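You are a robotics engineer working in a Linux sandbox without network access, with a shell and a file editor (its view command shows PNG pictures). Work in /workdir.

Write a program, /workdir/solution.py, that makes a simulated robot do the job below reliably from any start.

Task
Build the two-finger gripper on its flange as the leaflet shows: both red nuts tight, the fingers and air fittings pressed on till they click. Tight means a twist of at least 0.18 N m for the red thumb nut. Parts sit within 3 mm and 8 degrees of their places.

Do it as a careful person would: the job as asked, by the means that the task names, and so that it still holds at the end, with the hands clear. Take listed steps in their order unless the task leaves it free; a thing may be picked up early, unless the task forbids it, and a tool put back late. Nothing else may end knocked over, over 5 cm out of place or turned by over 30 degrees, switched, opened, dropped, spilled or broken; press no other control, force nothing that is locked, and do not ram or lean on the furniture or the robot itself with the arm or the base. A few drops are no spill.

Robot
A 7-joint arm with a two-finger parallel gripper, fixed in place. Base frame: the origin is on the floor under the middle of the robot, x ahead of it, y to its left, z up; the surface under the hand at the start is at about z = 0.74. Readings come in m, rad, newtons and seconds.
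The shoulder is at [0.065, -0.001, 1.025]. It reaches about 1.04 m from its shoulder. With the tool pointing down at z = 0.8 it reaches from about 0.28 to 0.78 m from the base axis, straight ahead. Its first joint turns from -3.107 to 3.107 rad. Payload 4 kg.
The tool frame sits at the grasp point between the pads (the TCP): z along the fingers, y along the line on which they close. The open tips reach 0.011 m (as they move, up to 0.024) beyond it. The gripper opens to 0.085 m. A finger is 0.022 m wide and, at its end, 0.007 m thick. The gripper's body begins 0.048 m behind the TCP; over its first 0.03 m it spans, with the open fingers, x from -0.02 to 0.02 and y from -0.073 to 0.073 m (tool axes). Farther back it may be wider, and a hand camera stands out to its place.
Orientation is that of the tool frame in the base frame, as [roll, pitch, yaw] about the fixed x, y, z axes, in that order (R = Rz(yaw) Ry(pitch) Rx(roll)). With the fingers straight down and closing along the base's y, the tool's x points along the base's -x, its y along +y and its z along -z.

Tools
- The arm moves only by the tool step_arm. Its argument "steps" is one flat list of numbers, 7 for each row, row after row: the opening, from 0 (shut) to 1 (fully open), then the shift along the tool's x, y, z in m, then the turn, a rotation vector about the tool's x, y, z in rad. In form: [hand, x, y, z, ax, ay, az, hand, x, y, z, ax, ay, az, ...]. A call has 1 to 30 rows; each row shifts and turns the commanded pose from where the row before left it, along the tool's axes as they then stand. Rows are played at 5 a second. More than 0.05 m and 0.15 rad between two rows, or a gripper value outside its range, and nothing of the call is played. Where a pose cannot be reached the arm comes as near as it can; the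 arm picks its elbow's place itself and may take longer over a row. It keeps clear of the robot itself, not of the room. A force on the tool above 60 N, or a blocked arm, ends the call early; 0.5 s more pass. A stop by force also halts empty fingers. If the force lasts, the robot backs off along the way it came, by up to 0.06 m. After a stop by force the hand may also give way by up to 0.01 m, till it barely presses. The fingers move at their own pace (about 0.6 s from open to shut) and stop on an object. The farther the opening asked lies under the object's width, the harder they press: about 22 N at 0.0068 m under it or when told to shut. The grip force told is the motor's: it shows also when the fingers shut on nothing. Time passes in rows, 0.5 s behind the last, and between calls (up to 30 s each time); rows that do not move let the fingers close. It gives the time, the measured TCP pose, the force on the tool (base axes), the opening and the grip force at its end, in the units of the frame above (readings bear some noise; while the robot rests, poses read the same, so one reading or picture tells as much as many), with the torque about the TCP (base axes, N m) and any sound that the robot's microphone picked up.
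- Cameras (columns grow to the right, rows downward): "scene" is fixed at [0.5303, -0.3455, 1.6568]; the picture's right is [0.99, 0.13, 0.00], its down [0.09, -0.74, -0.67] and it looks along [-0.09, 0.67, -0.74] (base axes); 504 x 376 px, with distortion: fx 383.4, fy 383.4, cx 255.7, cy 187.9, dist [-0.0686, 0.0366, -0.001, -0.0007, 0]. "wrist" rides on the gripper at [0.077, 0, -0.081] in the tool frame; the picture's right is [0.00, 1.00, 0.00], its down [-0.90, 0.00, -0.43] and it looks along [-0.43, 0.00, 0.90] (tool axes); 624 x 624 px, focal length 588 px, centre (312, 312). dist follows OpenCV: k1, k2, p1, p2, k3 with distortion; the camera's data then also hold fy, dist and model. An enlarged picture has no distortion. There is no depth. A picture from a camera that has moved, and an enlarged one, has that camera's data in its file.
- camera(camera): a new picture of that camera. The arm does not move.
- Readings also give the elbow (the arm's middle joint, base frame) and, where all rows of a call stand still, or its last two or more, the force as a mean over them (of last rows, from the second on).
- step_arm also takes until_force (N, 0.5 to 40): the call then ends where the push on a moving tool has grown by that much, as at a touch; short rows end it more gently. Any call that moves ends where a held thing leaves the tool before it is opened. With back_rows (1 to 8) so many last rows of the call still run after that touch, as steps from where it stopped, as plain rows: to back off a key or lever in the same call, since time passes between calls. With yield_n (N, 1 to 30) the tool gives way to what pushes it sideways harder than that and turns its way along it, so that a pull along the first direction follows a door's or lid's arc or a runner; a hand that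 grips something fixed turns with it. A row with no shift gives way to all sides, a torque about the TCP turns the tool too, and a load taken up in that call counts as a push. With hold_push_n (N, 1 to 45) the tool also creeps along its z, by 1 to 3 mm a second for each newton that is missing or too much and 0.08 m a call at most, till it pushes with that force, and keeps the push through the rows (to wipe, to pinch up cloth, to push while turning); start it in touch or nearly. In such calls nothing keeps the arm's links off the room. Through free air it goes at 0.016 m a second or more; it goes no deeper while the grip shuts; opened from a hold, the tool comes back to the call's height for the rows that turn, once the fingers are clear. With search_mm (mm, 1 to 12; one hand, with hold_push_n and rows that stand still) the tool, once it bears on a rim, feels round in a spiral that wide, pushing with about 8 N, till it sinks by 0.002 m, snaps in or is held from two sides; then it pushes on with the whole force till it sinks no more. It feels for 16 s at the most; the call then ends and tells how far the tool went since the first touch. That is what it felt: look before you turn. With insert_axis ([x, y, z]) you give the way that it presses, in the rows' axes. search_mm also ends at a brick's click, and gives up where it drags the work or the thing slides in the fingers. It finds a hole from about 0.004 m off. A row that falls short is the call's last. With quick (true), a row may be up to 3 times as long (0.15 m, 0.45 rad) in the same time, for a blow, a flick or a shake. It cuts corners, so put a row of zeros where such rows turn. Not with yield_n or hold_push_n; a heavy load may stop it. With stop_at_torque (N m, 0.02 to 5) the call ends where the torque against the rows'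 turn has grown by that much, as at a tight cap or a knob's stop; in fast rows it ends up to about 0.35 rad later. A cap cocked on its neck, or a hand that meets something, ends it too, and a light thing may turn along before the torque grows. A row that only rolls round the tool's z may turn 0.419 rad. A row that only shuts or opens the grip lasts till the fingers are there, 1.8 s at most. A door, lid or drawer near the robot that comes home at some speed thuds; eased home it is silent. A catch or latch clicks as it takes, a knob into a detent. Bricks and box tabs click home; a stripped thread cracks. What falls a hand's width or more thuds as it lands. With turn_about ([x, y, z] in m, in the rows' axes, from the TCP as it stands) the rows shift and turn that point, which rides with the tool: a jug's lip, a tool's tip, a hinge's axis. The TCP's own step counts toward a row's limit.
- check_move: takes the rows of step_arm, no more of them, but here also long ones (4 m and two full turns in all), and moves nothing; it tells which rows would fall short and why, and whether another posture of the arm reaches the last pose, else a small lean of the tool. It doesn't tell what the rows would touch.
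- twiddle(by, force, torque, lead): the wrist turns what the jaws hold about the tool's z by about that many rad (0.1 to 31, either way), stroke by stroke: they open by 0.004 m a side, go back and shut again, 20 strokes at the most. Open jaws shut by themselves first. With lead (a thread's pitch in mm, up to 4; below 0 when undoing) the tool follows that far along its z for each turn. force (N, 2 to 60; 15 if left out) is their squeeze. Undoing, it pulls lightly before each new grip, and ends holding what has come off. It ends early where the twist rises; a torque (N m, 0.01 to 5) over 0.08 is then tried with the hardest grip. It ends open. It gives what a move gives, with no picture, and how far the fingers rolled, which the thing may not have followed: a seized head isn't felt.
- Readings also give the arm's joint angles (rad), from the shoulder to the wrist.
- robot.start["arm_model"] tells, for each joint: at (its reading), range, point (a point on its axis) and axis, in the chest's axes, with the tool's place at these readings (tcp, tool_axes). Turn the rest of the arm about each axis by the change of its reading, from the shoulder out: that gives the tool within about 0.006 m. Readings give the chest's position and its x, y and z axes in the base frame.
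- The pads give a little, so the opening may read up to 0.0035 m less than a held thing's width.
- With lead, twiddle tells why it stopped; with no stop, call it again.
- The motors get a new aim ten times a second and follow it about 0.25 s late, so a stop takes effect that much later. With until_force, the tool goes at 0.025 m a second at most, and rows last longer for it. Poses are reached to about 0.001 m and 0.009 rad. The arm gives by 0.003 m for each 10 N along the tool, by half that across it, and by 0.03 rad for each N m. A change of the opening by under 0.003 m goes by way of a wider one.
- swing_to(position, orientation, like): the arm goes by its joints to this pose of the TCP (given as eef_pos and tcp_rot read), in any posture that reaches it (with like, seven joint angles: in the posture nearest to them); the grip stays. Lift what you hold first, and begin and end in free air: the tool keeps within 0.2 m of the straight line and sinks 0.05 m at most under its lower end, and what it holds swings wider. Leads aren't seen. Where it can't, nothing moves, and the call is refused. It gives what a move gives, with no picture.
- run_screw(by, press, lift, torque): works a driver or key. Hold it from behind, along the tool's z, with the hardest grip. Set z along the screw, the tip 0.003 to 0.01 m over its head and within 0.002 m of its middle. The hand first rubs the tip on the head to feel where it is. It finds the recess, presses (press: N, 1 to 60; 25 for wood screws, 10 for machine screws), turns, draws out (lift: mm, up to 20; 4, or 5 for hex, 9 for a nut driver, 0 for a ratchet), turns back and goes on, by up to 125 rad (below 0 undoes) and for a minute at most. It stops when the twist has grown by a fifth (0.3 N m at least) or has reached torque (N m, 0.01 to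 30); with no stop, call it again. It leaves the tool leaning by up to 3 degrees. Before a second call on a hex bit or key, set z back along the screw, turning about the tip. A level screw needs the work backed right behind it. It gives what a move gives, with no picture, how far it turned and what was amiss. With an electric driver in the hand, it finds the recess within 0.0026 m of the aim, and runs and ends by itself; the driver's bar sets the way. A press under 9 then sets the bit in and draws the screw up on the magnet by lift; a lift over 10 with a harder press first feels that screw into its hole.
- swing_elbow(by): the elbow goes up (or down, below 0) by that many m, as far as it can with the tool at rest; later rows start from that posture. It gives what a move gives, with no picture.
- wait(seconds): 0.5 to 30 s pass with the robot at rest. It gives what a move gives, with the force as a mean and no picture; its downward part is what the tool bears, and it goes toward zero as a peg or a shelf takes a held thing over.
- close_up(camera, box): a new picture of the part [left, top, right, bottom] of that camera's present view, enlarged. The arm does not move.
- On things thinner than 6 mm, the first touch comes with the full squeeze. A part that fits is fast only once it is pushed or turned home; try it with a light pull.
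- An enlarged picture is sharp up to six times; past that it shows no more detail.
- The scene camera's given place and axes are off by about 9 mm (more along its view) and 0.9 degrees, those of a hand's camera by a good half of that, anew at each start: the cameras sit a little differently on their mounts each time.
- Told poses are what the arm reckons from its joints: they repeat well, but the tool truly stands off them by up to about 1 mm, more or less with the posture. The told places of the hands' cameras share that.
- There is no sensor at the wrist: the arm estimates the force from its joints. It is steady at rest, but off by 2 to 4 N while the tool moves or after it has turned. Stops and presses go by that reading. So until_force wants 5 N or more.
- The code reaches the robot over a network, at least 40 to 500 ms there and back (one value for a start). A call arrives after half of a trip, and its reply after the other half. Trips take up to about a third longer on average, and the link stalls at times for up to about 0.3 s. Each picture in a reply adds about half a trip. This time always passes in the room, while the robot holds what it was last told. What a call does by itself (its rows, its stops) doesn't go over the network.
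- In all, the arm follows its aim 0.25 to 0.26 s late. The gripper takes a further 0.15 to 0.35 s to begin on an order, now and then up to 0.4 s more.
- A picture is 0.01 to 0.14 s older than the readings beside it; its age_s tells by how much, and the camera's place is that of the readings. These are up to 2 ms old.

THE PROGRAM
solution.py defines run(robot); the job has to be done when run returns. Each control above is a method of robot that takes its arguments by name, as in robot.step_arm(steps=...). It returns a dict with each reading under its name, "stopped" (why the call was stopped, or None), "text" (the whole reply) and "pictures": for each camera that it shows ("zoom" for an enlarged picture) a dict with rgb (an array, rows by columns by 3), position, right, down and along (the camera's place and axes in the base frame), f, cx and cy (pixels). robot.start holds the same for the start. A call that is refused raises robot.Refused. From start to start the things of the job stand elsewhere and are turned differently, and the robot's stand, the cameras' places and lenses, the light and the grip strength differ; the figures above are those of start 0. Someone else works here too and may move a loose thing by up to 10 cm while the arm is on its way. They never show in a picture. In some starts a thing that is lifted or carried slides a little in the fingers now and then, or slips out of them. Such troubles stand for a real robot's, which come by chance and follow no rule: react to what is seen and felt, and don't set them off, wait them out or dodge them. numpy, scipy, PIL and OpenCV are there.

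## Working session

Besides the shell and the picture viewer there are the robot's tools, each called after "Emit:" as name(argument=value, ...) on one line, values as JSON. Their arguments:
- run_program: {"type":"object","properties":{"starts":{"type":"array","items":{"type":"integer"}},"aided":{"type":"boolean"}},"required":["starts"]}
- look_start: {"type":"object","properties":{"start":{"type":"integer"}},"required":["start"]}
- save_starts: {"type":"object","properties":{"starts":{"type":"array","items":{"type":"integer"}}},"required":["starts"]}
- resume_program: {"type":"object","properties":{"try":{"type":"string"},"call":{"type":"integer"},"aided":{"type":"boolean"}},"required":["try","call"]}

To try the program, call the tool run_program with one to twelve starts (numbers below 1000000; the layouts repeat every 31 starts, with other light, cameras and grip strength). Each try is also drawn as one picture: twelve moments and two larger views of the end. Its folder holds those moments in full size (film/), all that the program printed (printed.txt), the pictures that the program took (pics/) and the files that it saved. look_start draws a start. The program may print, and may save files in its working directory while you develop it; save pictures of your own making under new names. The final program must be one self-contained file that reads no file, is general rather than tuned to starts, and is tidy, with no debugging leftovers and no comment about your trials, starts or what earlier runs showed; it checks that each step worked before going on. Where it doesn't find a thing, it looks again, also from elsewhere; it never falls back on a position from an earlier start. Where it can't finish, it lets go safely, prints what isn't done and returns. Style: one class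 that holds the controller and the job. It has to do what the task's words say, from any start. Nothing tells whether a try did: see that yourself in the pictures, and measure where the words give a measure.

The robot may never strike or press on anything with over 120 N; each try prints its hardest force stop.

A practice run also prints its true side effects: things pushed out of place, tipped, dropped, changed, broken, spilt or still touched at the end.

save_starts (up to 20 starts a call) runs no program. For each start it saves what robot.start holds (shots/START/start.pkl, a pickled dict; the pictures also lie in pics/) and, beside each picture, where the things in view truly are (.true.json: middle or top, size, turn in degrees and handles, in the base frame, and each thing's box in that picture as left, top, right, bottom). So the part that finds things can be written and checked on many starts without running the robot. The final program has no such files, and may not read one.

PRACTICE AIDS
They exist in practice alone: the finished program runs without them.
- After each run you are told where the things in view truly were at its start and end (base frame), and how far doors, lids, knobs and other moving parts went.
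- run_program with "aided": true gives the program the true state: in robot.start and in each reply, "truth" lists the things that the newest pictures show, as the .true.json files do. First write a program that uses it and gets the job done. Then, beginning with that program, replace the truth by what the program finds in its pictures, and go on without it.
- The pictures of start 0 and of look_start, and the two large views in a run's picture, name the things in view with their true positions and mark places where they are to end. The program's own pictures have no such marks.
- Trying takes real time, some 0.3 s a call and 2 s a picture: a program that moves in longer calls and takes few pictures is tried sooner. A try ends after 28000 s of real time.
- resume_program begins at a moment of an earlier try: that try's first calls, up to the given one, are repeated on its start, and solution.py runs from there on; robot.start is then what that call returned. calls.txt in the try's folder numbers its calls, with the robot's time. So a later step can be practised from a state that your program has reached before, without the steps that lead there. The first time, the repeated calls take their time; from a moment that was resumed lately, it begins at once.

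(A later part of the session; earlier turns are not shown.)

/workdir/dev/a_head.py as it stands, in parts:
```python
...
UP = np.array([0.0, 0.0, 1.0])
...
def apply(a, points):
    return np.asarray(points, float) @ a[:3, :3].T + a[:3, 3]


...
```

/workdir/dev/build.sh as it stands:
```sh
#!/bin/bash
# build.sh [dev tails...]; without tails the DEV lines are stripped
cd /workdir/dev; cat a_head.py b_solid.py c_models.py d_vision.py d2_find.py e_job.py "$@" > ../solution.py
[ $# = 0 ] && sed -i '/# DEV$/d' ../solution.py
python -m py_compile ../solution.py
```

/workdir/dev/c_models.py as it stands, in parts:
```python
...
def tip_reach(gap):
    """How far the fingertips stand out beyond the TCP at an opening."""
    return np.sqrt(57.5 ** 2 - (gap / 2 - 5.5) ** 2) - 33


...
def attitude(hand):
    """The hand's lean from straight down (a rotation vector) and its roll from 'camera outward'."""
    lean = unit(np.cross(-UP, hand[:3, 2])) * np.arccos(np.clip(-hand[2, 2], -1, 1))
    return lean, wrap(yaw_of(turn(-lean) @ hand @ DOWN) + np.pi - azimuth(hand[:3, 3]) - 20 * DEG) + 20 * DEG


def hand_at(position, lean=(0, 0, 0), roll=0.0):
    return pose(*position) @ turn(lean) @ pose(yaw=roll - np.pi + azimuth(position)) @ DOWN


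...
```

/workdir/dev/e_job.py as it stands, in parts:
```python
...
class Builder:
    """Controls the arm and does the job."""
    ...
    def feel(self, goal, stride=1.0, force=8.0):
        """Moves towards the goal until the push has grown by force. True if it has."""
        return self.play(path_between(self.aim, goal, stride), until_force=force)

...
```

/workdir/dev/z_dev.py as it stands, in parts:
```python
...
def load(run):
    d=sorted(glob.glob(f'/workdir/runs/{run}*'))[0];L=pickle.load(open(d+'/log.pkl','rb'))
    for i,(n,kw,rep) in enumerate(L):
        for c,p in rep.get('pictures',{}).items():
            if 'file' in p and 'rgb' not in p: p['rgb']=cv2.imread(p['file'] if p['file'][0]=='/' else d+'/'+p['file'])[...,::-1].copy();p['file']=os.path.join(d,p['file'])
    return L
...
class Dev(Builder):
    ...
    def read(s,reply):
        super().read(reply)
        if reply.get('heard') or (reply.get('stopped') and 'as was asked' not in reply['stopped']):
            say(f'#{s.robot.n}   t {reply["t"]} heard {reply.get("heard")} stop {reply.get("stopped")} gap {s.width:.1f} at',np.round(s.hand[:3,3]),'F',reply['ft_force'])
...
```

Emit:
run_program(starts=[442,320,322,343])

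```text
start 442: the program ran to its end; ended at 1104 s after 487 calls; force stops 0; side effects: none; picture: runs/041_start442/film.png
truly, at the start (base frame, m): gripper housing middle [0.249, 0.627, 0.749], turned -123.0 degrees; brass pinion middle [0.459, 0.127, 0.746], turned -169.0 degrees; gripper cover middle [0.735, 0.272, 0.744], turned 37.0 degrees; toothed rack middle [0.505, 0.438, 0.755], turned 178.0 degrees; dowel pin middle [0.244, 0.345, 0.75], turned -139.0 degrees; finger tip middle [0.641, 0.401, 0.749], turned 96.0 degrees; toothed rack middle [0.456, 0.529, 0.755], turned 22.0 degrees; dowel pin middle [0.27, 0.376, 0.75], turned 125.0 degrees; finger tip middle [0.288, 0.324, 0.749], turned -68.0 degrees; jaw sensor middle [0.334, 0.511, 0.757], turned -32.0 degrees; snap-on finger middle [0.43, 0.236, 0.764], turned 176.0 degrees; red thumb nut middle [0.567, 0.224, 0.747], turned -178.0 degrees; air fitting middle [0.186, 0.375, 0.754], turned -128.0 degrees; snap-on finger middle [0.586, 0.476, 0.764], turned 61.0 degrees; red thumb nut middle [0.611, 0.063, 0.747], turned -52.0 degrees; air fitting middle [0.338, 0.273, 0.754], turned 5.0 degrees
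truly, at the end (base frame, m): gripper housing middle [0.392, 0.392, 0.765], turned -45.0 degrees; gripper cover middle [0.401, 0.401, 0.778], turned 135.0 degrees; toothed rack middle [0.386, 0.394, 0.777], turned 135.0 degrees; dowel pin middle [0.431, 0.371, 0.772], turned -146.0 degrees; finger tip middle [0.383, 0.42, 0.83], turned -135.0 degrees; toothed rack middle [0.418, 0.409, 0.777], turned -45.0 degrees; dowel pin middle [0.372, 0.431, 0.772], turned 122.0 degrees; finger tip middle [0.42, 0.383, 0.83], turned -45.0 degrees; jaw sensor middle [0.371, 0.371, 0.779], turned -47.0 degrees; snap-on finger middle [0.427, 0.389, 0.807], turned -44.0 degrees; red thumb nut middle [0.449, 0.353, 0.789], turned 177.0 degrees; air fitting middle [0.347, 0.395, 0.781], turned -165.0 degrees; snap-on finger middle [0.377, 0.413, 0.807], turned 135.0 degrees; red thumb nut middle [0.353, 0.449, 0.789], turned -56.0 degrees; air fitting middle [0.395, 0.347, 0.781], turned 18.0 degrees; parts block middle [0.15, 0.482, 0.747], turned -45.0 degrees
Step 15, fitting: it does not sit in its place
END t 1104.1 calls 487 built 16

start 320: the program ran to its end; ended at 1322 s after 568 calls; force stops 0; side effects: none; picture: runs/041_start320/film.png
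truly, at the start (base frame, m): gripper housing middle [0.409, 0.516, 0.749], turned -159.0 degrees; brass pinion middle [0.714, 0.278, 0.746], turned 104.0 degrees; gripper cover middle [0.677, -0.04, 0.744], turned 127.0 degrees; toothed rack middle [0.569, 0.403, 0.755], turned 119.0 degrees; dowel pin middle [0.309, 0.582, 0.75], turned 164.0 degrees; finger tip middle [0.491, 0.122, 0.749], turned -53.0 degrees; toothed rack middle [0.512, 0.398, 0.755], turned 119.0 degrees; dowel pin middle [0.463, 0.141, 0.75], turned -110.0 degrees; finger tip middle [0.715, 0.13, 0.749], turned -134.0 degrees; jaw sensor middle [0.639, 0.243, 0.757], turned -124.0 degrees; snap-on finger middle [0.599, 0.061, 0.764], turned 58.0 degrees; red thumb nut middle [0.596, 0.136, 0.747], turned 177.0 degrees; air fitting middle [0.379, 0.264, 0.754], turned 21.0 degrees; snap-on finger middle [0.673, 0.345, 0.764], turned 126.0 degrees; red thumb nut middle [0.424, 0.223, 0.747], turned 35.0 degrees; air fitting middle [0.39, 0.182, 0.754], turned 72.0 degrees
truly, at the end (base frame, m): gripper housing middle [0.498, 0.285, 0.765], turned -45.0 degrees; gripper cover middle [0.507, 0.295, 0.778], turned 135.0 degrees; toothed rack middle [0.492, 0.286, 0.777], turned 135.0 degrees; dowel pin middle [0.537, 0.265, 0.772], turned 131.0 degrees; finger tip middle [0.526, 0.277, 0.83], turned -45.0 degrees; toothed rack middle [0.523, 0.303, 0.777], turned -45.0 degrees; dowel pin middle [0.477, 0.324, 0.772], turned -70.0 degrees; finger tip middle [0.49, 0.313, 0.83], turned -135.0 degrees; jaw sensor middle [0.477, 0.264, 0.779], turned -105.0 degrees; snap-on finger middle [0.532, 0.283, 0.807], turned -44.0 degrees; red thumb nut middle [0.459, 0.343, 0.789], turned 172.0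 degrees; air fitting middle [0.501, 0.24, 0.781], turned 15.0 degrees; snap-on finger middle [0.483, 0.306, 0.807], turned 135.0 degrees; red thumb nut middle [0.555, 0.247, 0.789], turned 18.0 degrees; air fitting middle [0.453, 0.288, 0.781], turned 76.0 degrees; parts block middle [0.256, 0.376, 0.747], turned -45.0 degrees
Step 11, finger: it does not sit in its place
Step 15, fitting: it does not sit in its place
END t 1322.0 calls 568 built 16

start 322: the program ran to its end; ended at 1160 s after 545 calls; force stops 0; side effects: none; picture: runs/041_start322/film.png
truly, at the start (base frame, m): gripper housing middle [0.211, 0.664, 0.749], turned -135.0 degrees; brass pinion middle [0.408, 0.251, 0.746], turned -96.0 degrees; gripper cover middle [0.497, 0.115, 0.744], turned -18.0 degrees; toothed rack middle [0.214, 0.544, 0.755], turned -152.0 degrees; dowel pin middle [0.105, 0.571, 0.75], turned -63.0 degrees; finger tip middle [0.231, 0.263, 0.749], turned -28.0 degrees; toothed rack middle [0.318, 0.583, 0.755], turned 30.0 degrees; dowel pin middle [0.24, 0.377, 0.75], turned -20.0 degrees; finger tip middle [0.609, 0.303, 0.749], turned 50.0 degrees; jaw sensor middle [0.401, 0.458, 0.757], turned -122.0 degrees; snap-on finger middle [0.559, 0.289, 0.764], turned -138.0 degrees; red thumb nut middle [0.171, 0.487, 0.747], turned -105.0 degrees; air fitting middle [0.318, 0.248, 0.754], turned -12.0 degrees; snap-on finger middle [0.464, 0.434, 0.764], turned 153.0 degrees; red thumb nut middle [0.494, 0.385, 0.747], turned -13.0 degrees; air fitting middle [0.052, 0.404, 0.754], turned -25.0 degrees
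truly, at the end (base frame, m): gripper housing middle [0.321, 0.392, 0.765], turned -45.0 degrees; gripper cover middle [0.33, 0.401, 0.778], turned 135.0 degrees; toothed rack middle [0.346, 0.409, 0.777], turned -44.0 degrees; dowel pin middle [0.36, 0.372, 0.772], turned -99.0 degrees; finger tip middle [0.349, 0.383, 0.83], turned -45.0 degrees; toothed rack middle [0.315, 0.394, 0.777], turned 135.0 degrees; dowel pin middle [0.301, 0.431, 0.772], turned -12.0 degrees; finger tip middle [0.312, 0.42, 0.83], turned 135.0 degrees; jaw sensor middle [0.3, 0.37, 0.779], turned -117.0 degrees; snap-on finger middle [0.355, 0.39, 0.807], turned -44.0 degrees; red thumb nut middle [0.378, 0.353, 0.789], turned -167.0 degrees; air fitting middle [0.276, 0.395, 0.781], turned -165.0 degrees; snap-on finger middle [0.306, 0.413, 0.807], turned 136.0 degrees; red thumb nut middle [0.282, 0.449, 0.789], turned -52.0 degrees; air fitting middle [0.324, 0.347, 0.781], turned -45.0 degrees; parts block middle [0.079, 0.482, 0.747], turned -45.0 degrees
Step 15, fitting: it has slid too far in the fingers
Step 15, fitting: it does not sit in its place
END t 1159.7 calls 545 built 16

start 343: the program ran to its end; ended at 1047 s after 505 calls; force stops 0; side effects: none; picture: runs/041_start343/film.png
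truly, at the start (base frame, m): gripper housing middle [0.323, 0.538, 0.749], turned -142.0 degrees; brass pinion middle [0.344, 0.223, 0.746], turned -8.0 degrees; gripper cover middle [0.593, 0.218, 0.744], turned -157.0 degrees; toothed rack middle [0.252, 0.219, 0.755], turned -170.0 degrees; dowel pin middle [0.212, 0.453, 0.75], turned 158.0 degrees; finger tip middle [0.362, 0.165, 0.749], turned -76.0 degrees; toothed rack middle [0.495, 0.398, 0.755], turned 60.0 degrees; dowel pin middle [0.306, 0.245, 0.75], turned 21.0 degrees; finger tip middle [0.551, 0.339, 0.749], turned -112.0 degrees; jaw sensor middle [0.112, 0.523, 0.757], turned -138.0 degrees; snap-on finger middle [0.26, 0.296, 0.764], turned 21.0 degrees; red thumb nut middle [0.432, 0.173, 0.747], turned -163.0 degrees; air fitting middle [0.179, 0.439, 0.754], turned 14.0 degrees; snap-on finger middle [0.61, 0.104, 0.764], turned 177.0 degrees; red thumb nut middle [0.493, 0.149, 0.747], turned 1.0 degrees; air fitting middle [0.438, 0.445, 0.754], turned 11.0 degrees
truly, at the end (base frame, m): gripper housing middle [0.392, 0.321, 0.765], turned -45.0 degrees; gripper cover middle [0.401, 0.331, 0.778], turned 135.0 degrees; toothed rack middle [0.386, 0.322, 0.777], turned 135.0 degrees; dowel pin middle [0.372, 0.361, 0.772], turned 129.0 degrees; finger tip middle [0.419, 0.314, 0.83], turned -45.0 degrees; toothed rack middle [0.416, 0.339, 0.777], turned -44.0 degrees; finger tip middle [0.384, 0.349, 0.83], turned -135.0 degrees; jaw sensor middle [0.371, 0.3, 0.779], turned -172.0 degrees; snap-on finger middle [0.425, 0.32, 0.807], turned -47.0 degrees; red thumb nut middle [0.449, 0.282, 0.789], turned 165.0 degrees; air fitting middle [0.347, 0.324, 0.781], turned 15.0 degrees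; snap-on finger middle [0.377, 0.342, 0.807], turned 136.0 degrees; red thumb nut middle [0.353, 0.378, 0.789], turned 2.0 degrees; air fitting middle [0.395, 0.276, 0.781], turned 15.0 degrees; parts block middle [0.15, 0.412, 0.747], turned -45.0 degrees; gripper leaflet middle [0.636, 0.533, 0.873], turned -46.0 degrees
Step 15, fitting: it does not sit in its place
END t 1047.2 calls 505 built 16
```

```bash
cd /workdir/runs; for r in 041_start442 041_start320 041_start322 041_start343; do echo == $r; grep -n "heard\|INSERT \(fi\|tip\)\|FORCED\|back \|forced\|RECOVER\|SURVEY" $r/dev.txt | sed -n '4,200p' | sed -E 's/stop stopped in row ([0-9]+):[^g]*g/stop \1 g/' | cut -c1-150; done
```

```text
== 041_start442
99:#255   t 765.2 heard snap stop None gap 16.1 at [420. 382. 829.] F [-1.2, -2.5, 5.8]
100:#255 INSERT finger aside [0. 0.] height -0.62 clicked True shift [0.58 0.54] off [-0.15 -0.07] F [-1.2, -2.5, 5.8]
101:#256 FORCED TWIST 9 True
102:#257 back True
121:#282   t 805.8 heard snap stop None gap 16.1 at [383. 420. 829.] F [-2.7, -1.2, 5.5]
122:#282 INSERT finger aside [0. 0.] height -0.30 clicked True shift [0.22 0.95] off [0.33 0.54] F [-2.7, -1.2, 5.5]
123:#283 FORCED TWIST 10 True
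124:#284 back True
125:forced general recovery True
142:#305 INSERT tip aside [0. 0.] height 0.07 clicked True shift [0.53 0.68] off [-0.63 -0.17] F [-1.7, 0.2, 6.3]
143:#306 FORCED TWIST 11 True
144:#307 back True
161:#328 INSERT tip aside [0. 0.] height 0.31 clicked True shift [0.21 0.61] off [ 0.61 -1.13] F [-1.6, 0.0, 3.4]
162:#329 FORCED TWIST 12 True
163:#330 back True
175:#354   t 914.5 heard snap stop None gap 16.1 at [395. 347. 802.] F [-0.2, -2.4, 4.8]
176:#354 INSERT fitting aside [0. 0.] height -0.01 clicked True shift [0. 0.] off [ 0.13 -0.16] F [-0.2, -2.4, 4.8]
177:#355   t 915.7 heard pop stop None gap 16.1 at [395. 347. 802.] F [0.8, 0.9, 2.6]
178:#355 FORCED TWIST 13 False
179:#356 back False
180:#357   t 918.5 heard snap stop None gap 20.3 at [394. 347. 800.] F [-2.8, 0.5, 0.6]
189:#376   t 947.9 heard snap stop 14 ged by as much as was asked; the commanded pose now lies on the row's line, as far along as the tool got gap 16.
190:#376 INSERT fitting aside [0. 0.] height -0.30 clicked True shift [0. 0.] off [ 0.09 -0.01] F [0.8, 1.1, 0.6]
191:#377   t 949.2 heard pop stop None gap 16.1 at [347. 395. 801.] F [-1.7, 1.3, 0.3]
192:#377 FORCED TWIST 14 False
193:#378 back False
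194:forced general recovery False
195:#382 RECOVER
200:#433 SURVEY 1 cpu 14 block(150,482)0.94 sensor(333,510)0.88 fitting(347,395 PROPPED z766)
202:#438   t 1043.8 heard snap stop None gap 16.1 at [347. 394. 801.] F [0.1, 1.5, -0.1]
204:#439   t 1045.3 heard pop stop None gap 16.1 at [347. 395. 821.] F [0.3, -0.2, 0.4]
207:#444 INSERT fitting aside spiral height 6.49 clicked False shift [0. 0.] off [ 0.45 -0.19] F [-2.3, -0.9, 3.3]
208:#445   t 1054.6 heard snap stop 2 gain, or is held from two sides; the commanded pose is now the measured one gap 16.1 at [347. 394. 801.] F [-2.1
209:#445 INSERT fitting aside [0. 0.] height -0.21 clicked True shift [0. 0.] off [ 0.25 -0.45] F [-2.1, -0.6, 1.7]
241:#484 RECOVER
== 041_start320
98:#254   t 791.7 heard snap stop None gap 16.1 at [526. 277. 830.] F [-1.7, -0.9, 4.4]
99:#254 INSERT finger aside [0. 0.] height -1.16 clicked True shift [-0.16  0.01] off [-0.59  0.28] F [-1.7, -0.9, 4.4]
100:#255 FORCED TWIST 9 True
101:#256 back True
120:#281   t 835.5 heard snap stop None gap 16.1 at [490. 312. 828.] F [-0.1, -0.6, 2.2]
121:#281 INSERT finger aside [0. 0.] height -0.99 clicked True shift [ 2.23 -0.47] off [ 0.35 -0.08] F [-0.1, -0.6, 2.2]
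122:#283   t 838.6 heard pop stop None gap 16.1 at [489. 313. 830.] F [0.1, 0.3, 0.1]
123:#283 FORCED TWIST 10 False
124:#284 back False
125:forced general recovery False
126:#288 RECOVER
134:#338 SURVEY 1 cpu 146 block(256,376)0.96 tip(491,122)1.0 tip(715,130)1.0 sensor(640,243)0.85 fitting(390,182)0.79 fitting(379,264)0.74 finger(489,
156:#354 INSERT finger aside push 12 height 7.09 clicked False shift [ 2.23 -0.47] off [-0.16 -0.33] F [0.0, 0.2, 1.2]
157:#355 INSERT finger aside push 18 height 5.30 clicked False shift [ 2.23 -0.47] off [-0.24 -0.87] F [0.3, -0.8, 0.5]
158:#356 INSERT finger aside [0. 0.] height -1.99 clicked False shift [ 2.23 -0.47] off [ 0.72 -0.61] F [-2.0, 0.2, 8.8]
169:#363 INSERT finger aside push 12 height -1.91 clicked False shift [ 2.43 -0.57] off [-0.    0.65] F [0.5, 0.1, -0.2]
170:#364   t 999.3 heard snap stop None gap 16.1 at [488. 311. 827.] F [-2.7, 0.2, 7.3]
171:#364 INSERT finger aside [ 0.2 -0.1] height -3.01 clicked True shift [ 2.43 -0.57] off [0.39 0.25] F [-2.7, 0.2, 7.3]
188:#386 INSERT tip aside [0. 0.] height 0.37 clicked True shift [-0.36  0.31] off [ 0.14 -0.54] F [-1.8, -0.6, 4.3]
189:#387 FORCED TWIST 11 True
190:#388 back True
207:#409 INSERT tip aside [0. 0.] height 0.31 clicked True shift [ 1.1  -0.19] off [0.86 0.34] F [0.1, 1.5, 4.3]
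208:#410 FORCED TWIST 12 True
209:#411 back True
218:#431 INSERT fitting aside spiral height 6.75 clicked False shift [0. 0.] off [-0.05 -0.36] F [0.1, 0.7, -0.5]
219:#432   t 1111.3 heard snap stop 2 gain, or is held from two sides; the commanded pose is now the measured one gap 16.1 at [501. 240. 801.] F [0.8,
220:#432 INSERT fitting aside [0. 0.] height -0.15 clicked True shift [0. 0.] off [-0.15 -0.79] F [0.8, 0.4, -1.8]
221:#433   t 1112.7 heard pop stop None gap 16.1 at [501. 240. 800.] F [0.9, 0.9, -1.4]
222:#433 FORCED TWIST 13 False
223:#434 back False
224:#436   t 1116.7 heard snap stop None gap 16.1 at [501. 240. 801.] F [0.7, 0.0, -0.9]
233:#455   t 1147.9 heard snap stop None gap 16.1 at [452. 288. 801.] F [-0.6, -1.7, 4.3]
234:#455 INSERT fitting aside [0. 0.] height 0.12 clicked True shift [0. 0.] off [-0.6  -0.19] F [-0.6, -1.7, 4.3]
235:#456 FORCED TWIST 14 True
236:#457 back True
237:#458   t 1152.5 heard pop stop None gap 20.4 at [452. 288. 801.] F [1.3, -0.3, -0.4]
238:forced general recovery False
239:#461 RECOVER
244:#511 SURVEY 1 cpu 15 block(256,376)0.95 sensor(640,243)0.81 fitting(452,288 PROPPED z766)
246:#516   t 1250.5 heard snap stop None gap 16.1 at [453. 288. 801.] F [0.3, -1.9, 0.9]
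248:#517   t 1252.1 heard pop stop None gap 16.1 at [452. 289. 822.] F [0.4, -0.7, -0.8]
251:#522   t 1261.6 heard snap stop 14 ged by as much as was asked; the commanded pose now lies on the row's line, as far along as the tool got gap 16
252:#522 INSERT fitting aside [0. 0.] height -0.59 clicked True shift [0. 0.] off [-0.3  -0.13] F [0.7, 0.1, -0.7]
287:#565 RECOVER
== 041_start322
106:#263   t 755.9 heard snap stop None gap 16.0 at [348. 382. 829.] F [-1.1, -1.7, 4.0]
107:#263 INSERT finger aside [0. 0.] height -0.60 clicked True shift [-0.17  0.35] off [-0.02  0.06] F [-1.1, -1.7, 4.0]
108:#264 FORCED TWIST 9 True
109:#265 back True
121:#290   t 790.0 heard snap stop None gap 16.0 at [313. 419. 830.] F [-0.2, -1.0, 4.7]
122:#290 INSERT finger aside [0. 0.] height -0.31 clicked True shift [0.2  1.31] off [-0.21  0.64] F [-0.2, -1.0, 4.7]
123:#291 FORCED TWIST 10 True
124:#292 back True
125:forced general recovery True
142:#313 INSERT tip aside [0. 0.] height 0.27 clicked True shift [-0.4   0.66] off [-0.07 -0.53] F [-0.6, -1.4, 6.0]
143:#314 FORCED TWIST 11 True
144:#315 back True
161:#336 INSERT tip aside [0. 0.] height 0.44 clicked True shift [0.15 1.  ] off [-0.1 -0.9] F [1.6, -0.1, 5.4]
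162:#337 FORCED TWIST 12 True
163:#338 back True
172:#359   t 886.8 heard snap stop None gap 16.0 at [324. 346. 800.] F [0.4, -0.3, 5.2]
173:#359 INSERT fitting aside [0. 0.] height -0.28 clicked True shift [0. 0.] off [-0.11 -0.25] F [0.4, -0.3, 5.2]
174:#360 FORCED TWIST 13 True
175:#361 back True
187:#382 RECOVER
189:#421 SURVEY 1 cpu 6 block(79,482)0.97 sensor(401,458)0.83 fitting(329,569)0.75
196:#435   t 1005.4 heard snap stop 14 ged by as much as was asked; the commanded pose now lies on the row's line, as far along as the tool got gap 16
197:#435 INSERT fitting aside [0. 0.] height -0.68 clicked True shift [0. 0.] off [-0.32 -0.15] F [-1.0, 0.2, -0.6]
198:#436   t 1006.6 heard pop stop None gap 16.0 at [277. 394. 801.] F [-0.6, 0.5, 0.2]
199:#436 FORCED TWIST 14 False
200:#437 back False
201:forced general recovery False
202:#441 RECOVER
208:#491 SURVEY 2 cpu 16 block(79,482)0.94 sensor(402,458)0.89 fitting(277,395 PROPPED z767)
213:#503   t 1110.1 heard snap stop None gap 16.0 at [276. 394. 801.] F [-0.4, -2.6, 5.2]
214:#503 INSERT fitting aside [0. 0.] height -0.54 clicked True shift [0. 0.] off [-0.35 -0.57] F [-0.4, -2.6, 5.2]
246:#542 RECOVER
== 041_start343
114:#266   t 738.0 heard snap stop None gap 16.0 at [419. 313. 829.] F [-0.8, -2.2, 5.0]
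115:#266 INSERT finger aside [0. 0.] height -0.27 clicked True shift [-1.68  0.72] off [ 0.14 -0.05] F [-0.8, -2.2, 5.0]
116:#267 FORCED TWIST 9 True
117:#268 back True
129:#293   t 772.3 heard snap stop None gap 16.0 at [384. 348. 829.] F [-0.6, 1.2, 5.6]
130:#293 INSERT finger aside [0. 0.] height 0.05 clicked True shift [1.8  0.12] off [ 0.08 -0.24] F [-0.6, 1.2, 5.6]
131:#294 FORCED TWIST 10 True
132:#295 back True
133:forced general recovery True
150:#316 INSERT tip aside [0. 0.] height 0.19 clicked True shift [-1.5   0.68] off [-0.26 -0.26] F [-0.9, -0.1, 1.8]
151:#317   t 803.8 heard pop stop None gap 20.0 at [418. 313. 850.] F [-0.1, -0.3, 0.5]
152:#317 FORCED TWIST 11 False
153:#318   t 804.8 heard snap stop None gap 20.0 at [419. 313. 850.] F [-0.3, 1.2, 0.7]
154:#318 back True
172:#339 INSERT tip aside [0. 0.] height 0.00 clicked True shift [1.25 1.05] off [0.51 0.37] F [-1.1, -1.8, 5.6]
173:#340 FORCED TWIST 12 True
174:#341 back True
183:#361   t 862.2 heard snap stop None gap 16.0 at [395. 276. 802.] F [0.0, -0.1, 3.9]
184:#361 INSERT fitting aside [0. 0.] height 0.22 clicked True shift [0. 0.] off [-0.04 -0.39] F [0.0, -0.1, 3.9]
185:#362 FORCED TWIST 13 True
186:#363 back True
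187:#364   t 865.9 heard pop stop None gap 20.3 at [395. 276. 802.] F [0.4, -0.3, 1.2]
190:#371   t 875.9 heard snap stop 14 ged by as much as was asked; the commanded pose now lies on the row's line, as far along as the tool got gap 16.
191:#371 INSERT fitting aside [0. 0.] height -0.30 clicked True shift [0. 0.] off [-0.16 -0.37] F [0.2, -1.2, 0.9]
200:#392   t 905.2 heard snap stop 14 ged by as much as was asked; the commanded pose now lies on the row's line, as far along as the tool got gap 16.
201:#392 INSERT fitting aside [0. 0.] height 0.03 clicked True shift [0. 0.] off [ 0.25 -0.46] F [0.6, -0.8, 0.0]
202:#393   t 906.4 heard pop stop None gap 16.0 at [347. 324. 802.] F [-0.7, -0.4, 1.3]
203:#393 FORCED TWIST 14 False
204:#394 back False
205:forced general recovery False
206:#398 RECOVER
211:#448 SURVEY 1 cpu 14 block(150,412)0.95 sensor(112,523)0.84 fitting(347,324 PROPPED z767)
216:#459   t 999.7 heard snap stop 14 ged by as much as was asked; the commanded pose now lies on the row's line, as far along as the tool got gap 16.
217:#459 INSERT fitting aside [0. 0.] height -0.22 clicked True shift [0. 0.] off [-0.12 -0.5 ] F [-2.1, 0.7, 1.1]
252:#502 RECOVER
```

```bash
cd /workdir/dev; cat tw.py; grep -l twiddle *.py; cat z_exp5.py z_exp4.py | head -50; cd /tmp/w; cat > c5.py <<'E'
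import pickle,glob,os
for d in ['/workdir/runs/040_start442','/workdir/runs/040_start448']:
    L=pickle.load(open(d+'/log.pkl','rb'))
    for i,(n,kw,r) in enumerate(L):
        if n=='twiddle':
            print(i,kw,[x for x in r['text'].split('\n') if not x.startswith(('chest','elbow','joint','eef','tcp'))])
E
python3 c5.py | cut -c1-600
```

```text
exec(open('/workdir/dev/ld.py').read())
for d in sorted(glob.glob('/workdir/runs/'+sys.argv[1]+'*')):
    L=pickle.load(open(d+'/log.pkl','rb'));print(d[-11:])
    for i,(n,kw,rep) in enumerate(L):
        if n=='twiddle':
            p=last_reading(L,i-1);h0,h=hand_of(p),hand_of(rep)
            print(' ',i,'j7 %.2f'%p['joint angles'][6],'z0 %.1f'%h0[2,3],'d',np.round(h[:3,3]-h0[:3,3],1),'gap %.1f'%(rep['finger_gap']*1000),rep.get('fingers rolled',rep.get('fingers_rolled')),rep['text'].split('fingers rolled:')[-1].replace('\n',' / ')[:150])
e_job.py
e_job_v2.py
e_job_v3.py
e_job_v4.py
e_job_v5.py
e_job_v6.py
e_job_v7.py
t11.py
tw.py
z_dev.py
z_exp1.py

class Dev(Dev):
    def insert(s,step,seat):
        A=[(0,0.9),(1.3,0),(-1.3,0.5),(0,-1.3),(1.5,1.5)] if step.name in('rack','sensor') else [(1.3,0.9)]
        for k,aside in enumerate(A):
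            s.travel(s.hand_for(seat, step.entry + 12))
            view = s.measure();s.refit_base(view, [(s.models[step.name], s.hand @ s.held.place)])
            target = pose(*aside) @ s.match_host(step, seat, view)
            s.clicked=False
            s.move(s.hand_for(target, step.entry + 3), stride=5)
            s.feel(s.hand_for(target,-2.5));s.inserted(step,target,aside,s.height_over(seat))
            if s.height_over(seat)>3:
                t=s.reply['t']
                s.read(s.robot.step_arm(steps=[0.0]*14,hold_push_n=8 if step.name=='rack' else 14,search_mm=3,insert_axis=(-s.hand[2,:3]).tolist()));s.aim=s.hand
                say('SEARCH',round(s.reply['t']-t,1),[l for l in s.reply['text'].split('\n')[12:]]);s.inserted(step,pose(*-np.array(aside))@target,aside,s.height_over(seat))
            if k<len(A)-1: s.move(raised(s.aim,step.entry+4),stride=3)
        return seat
def run(robot):
    robot=Tap(robot);b=Dev(robot)
    def show(l):
        r=b.reply;print(l,r['t'],r['elbow'],np.round(np.array(r['joint angles'])/DEG),np.round(b.hand[:3,3]-b.aim[:3,3],1),r['stopped'],[x for x in r['text'].split('\n')[-2:] if 'chest' not in x])
    def swing(d):
        j=np.array(b.reply['joint angles']);j[[0,2]]+=d
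        try: b.read(robot.swing_to(position=list(b.aim[:3,3]/1000),orientation=list(Rotation.from_matrix(b.aim[:3,:3]).as_euler('xyz')),like=list(j)));show(f'swing {d}')
        except robot.Refused as e: print(e)
    try:
        b.move(hand_at((400,350,900)));show('go')
        swing(-0.5);swing(-0.5);swing(0.5);swing(0.5)
        for by in (0.1,-0.03,-0.03,0.1,-0.05):
            b.read(robot.swing_elbow(by=by));show(f'elbow {by}')
        swing(-b.reply['joint angles'][2]-0.6)
        for roll in (90,170,0,-90,-170,0):
            b.move(hand_at((400,350,900),roll=roll*DEG));show(f'roll {roll}')
        for p in ((200,480),(0,470),(50,650),(400,350),(600,0),(400,350)):
            b.move(hand_at((*p,900)));show(f'to {p}')
    finally:
        pickle.dump(robot.log,open('log.pkl','wb'))
193 {'by': 31, 'force': 15, 'torque': 0.25, 'lead': 1.0} ['t: 383.6', 'ft_force: [1.2, 0.0, -0.6]', 'mean force: [0.76, -0.29, -0.83]', 'ft_torque: [0.01, -0.06, -0.07]', 'finger_gap: 0.0385', 'finger_force: 0.1', 'fingers rolled: 16.057', 'strokes: 6']
195 {'by': 31, 'force': 15, 'torque': 0.25, 'lead': 1.0} ['t: 456.9', 'ft_force: [1.3, -0.3, 0.6]', 'mean force: [1.6, -0.06, 0.42]', 'ft_torque: [-0.07, 0.08, -0.06]', 'finger_gap: 0.0381', 'finger_force: 0.0', 'fingers rolled: 15.708', 'strokes: 6']
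197 {'by': 31, 'force': 15, 'torque': 0.25, 'lead': 1.0} ['t: 498.6', 'ft_force: [-1.3, 1.0, -0.6]', 'mean force: [-1.18, 1.07, -0.78]', 'ft_torque: [0.01, 0.02, 0.15]', 'finger_gap: 0.0385', 'finger_force: 0.0', 'fingers rolled: 5.829', 'strokes: 4', 'stopped: the twist at the wrist rose to the torque asked for']
218 {'by': 31, 'force': 15, 'torque': 0.25, 'lead': 1.0} ['t: 594.5', 'ft_force: [1.6, -1.4, 1.8]', 'mean force: [1.58, -1.16, 1.21]', 'ft_torque: [-0.08, -0.05, 0.15]', 'finger_gap: 0.0385', 'finger_force: 0.0', 'fingers rolled: 15.882', 'strokes: 6']
220 {'by': 31, 'force': 15, 'torque': 0.25, 'lead': 1.0} ['t: 668.1', 'ft_force: [-0.3, 2.9, -1.0]', 'mean force: [-0.1, 3.0, -1.12]', 'ft_torque: [-0.38, 0.02, -0.08]', 'finger_gap: 0.0385', 'finger_force: 0.0', 'fingers rolled: 15.708', 'strokes: 6']
222 {'by': 31, 'force': 15, 'torque': 0.25, 'lead': 1.0} ['t: 718.4', 'ft_force: [-2.3, 2.2, -2.3]', 'mean force: [-2.25, 2.16, -2.49]', 'ft_torque: [-0.28, -0.04, -0.07]', 'finger_gap: 0.0385', 'finger_force: 0.0', 'fingers rolled: 6.51', 'strokes: 5', 'stopped: the twist at the wrist rose to the torque asked for']
213 {'by': 31, 'force': 15, 'torque': 0.25, 'lead': 1.0} ['t: 401.9', 'ft_force: [1.0, -3.2, -1.4]', 'mean force: [1.28, -3.17, -1.61]', 'ft_torque: [0.46, 0.34, -0.42]', 'finger_gap: 0.0384', 'finger_force: 0.1', 'fingers rolled: 16.057', 'strokes: 6']
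215 {'by': 31, 'force': 15, 'torque': 0.25, 'lead': 1.0} ['t: 475.1', 'ft_force: [-1.1, 1.1, -0.2]', 'mean force: [-1.23, 0.92, -0.66]', 'ft_torque: [-0.15, -0.2, 0.04]', 'finger_gap: 0.0384', 'finger_force: 0.1', 'fingers rolled: 15.708', 'strokes: 6']
217 {'by': 31, 'force': 15, 'torque': 0.25, 'lead': 1.0} ['t: 516.4', 'ft_force: [0.0, -0.4, 0.4]', 'mean force: [-0.02, -0.48, 0.4]', 'ft_torque: [0.05, -0.11, -0.04]', 'finger_gap: 0.0384', 'finger_force: 0.1', 'fingers rolled: 5.812', 'strokes: 4', 'stopped: the twist at the wrist rose to the torque asked for']
238 {'by': 31, 'force': 15, 'torque': 0.25, 'lead': 1.0} ['t: 608.8', 'ft_force: [0.8, -1.8, -2.9]', 'mean force: [0.93, -1.94, -2.93]', 'ft_torque: [0.32, 0.14, -0.31]', 'finger_gap: 0.0384', 'finger_force: 0.1', 'fingers rolled: 15.882', 'strokes: 6']
240 {'by': 31, 'force': 15, 'torque': 0.25, 'lead': 1.0} ['t: 682.0', 'ft_force: [1.6, 0.1, 0.6]', 'mean force: [1.82, 0.16, 0.47]', 'ft_torque: [-0.17, 0.28, 0.0]', 'finger_gap: 0.0384', 'finger_force: 0.0', 'fingers rolled: 15.708', 'strokes: 6']
242 {'by': 31, 'force': 15, 'torque': 0.25, 'lead': 1.0} ['t: 743.5', 'ft_force: [-1.9, 2.4, 0.8]', 'mean force: [-1.87, 2.42, 0.93]', 'ft_torque: [-0.22, -0.19, 0.24]', 'finger_gap: 0.0389', 'finger_force: 0.1', 'fingers rolled: 7.627', 'strokes: 7', 'stopped: the twist at the wrist rose to the torque asked for']
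```

```bash
cd /workdir/dev; cat > z_nut.py <<'E'

def nut_truth(s,centre):
    r=s.robot.camera(camera='wrist');t=r.get('truth');t=t.get('things',t) if isinstance(t,dict) else t
    n=min((x for x in t if 'nut' in x['name']),key=lambda x:np.linalg.norm(np.array(x['centre'][:2])*1000-centre[:2]))
    return {k:v for k,v in n.items() if k not in ('box','name','size')}
_tighten=Builder.tighten
def tighten(s,seat):
    centre=apply(s.base@seat,(5+tip_reach(s.held.width))*UP)
    def tw(by,T):
        if s.width>s.held.width+3: s.feel(hand_at(centre,roll=attitude(s.aim)[1]),stride=2)
        s.read(s.robot.twiddle(by=by,force=15,torque=T,lead=1.0));s.aim,s.gap=s.hand,s.width
        print('T',T,'rolled',[x for x in s.reply['text'].split('\n') if x.startswith(('fingers rolled','strokes','stopped','heard'))],nut_truth(s,centre))
    if len(s.built)==7:
        for k in range(4):
            tw(31,0.08)
            if s.reply['stopped']: break
    else:
        _tighten(s,seat);print('normal',nut_truth(s,centre))
    for T in (0.1,0.14,0.18,0.22,0.25,0.3,0.35,0.45,0.6,0.8,1.0,1.5): tw(2.0,T)
    if len(s.built)==8: raise KeyboardInterrupt
Dev.tighten=tighten
_run=run
def run(robot):
    try: _run(robot)
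    except KeyboardInterrupt: pass
E
./build.sh z_dev.py z_nut.py
```

```text
(no output)
```

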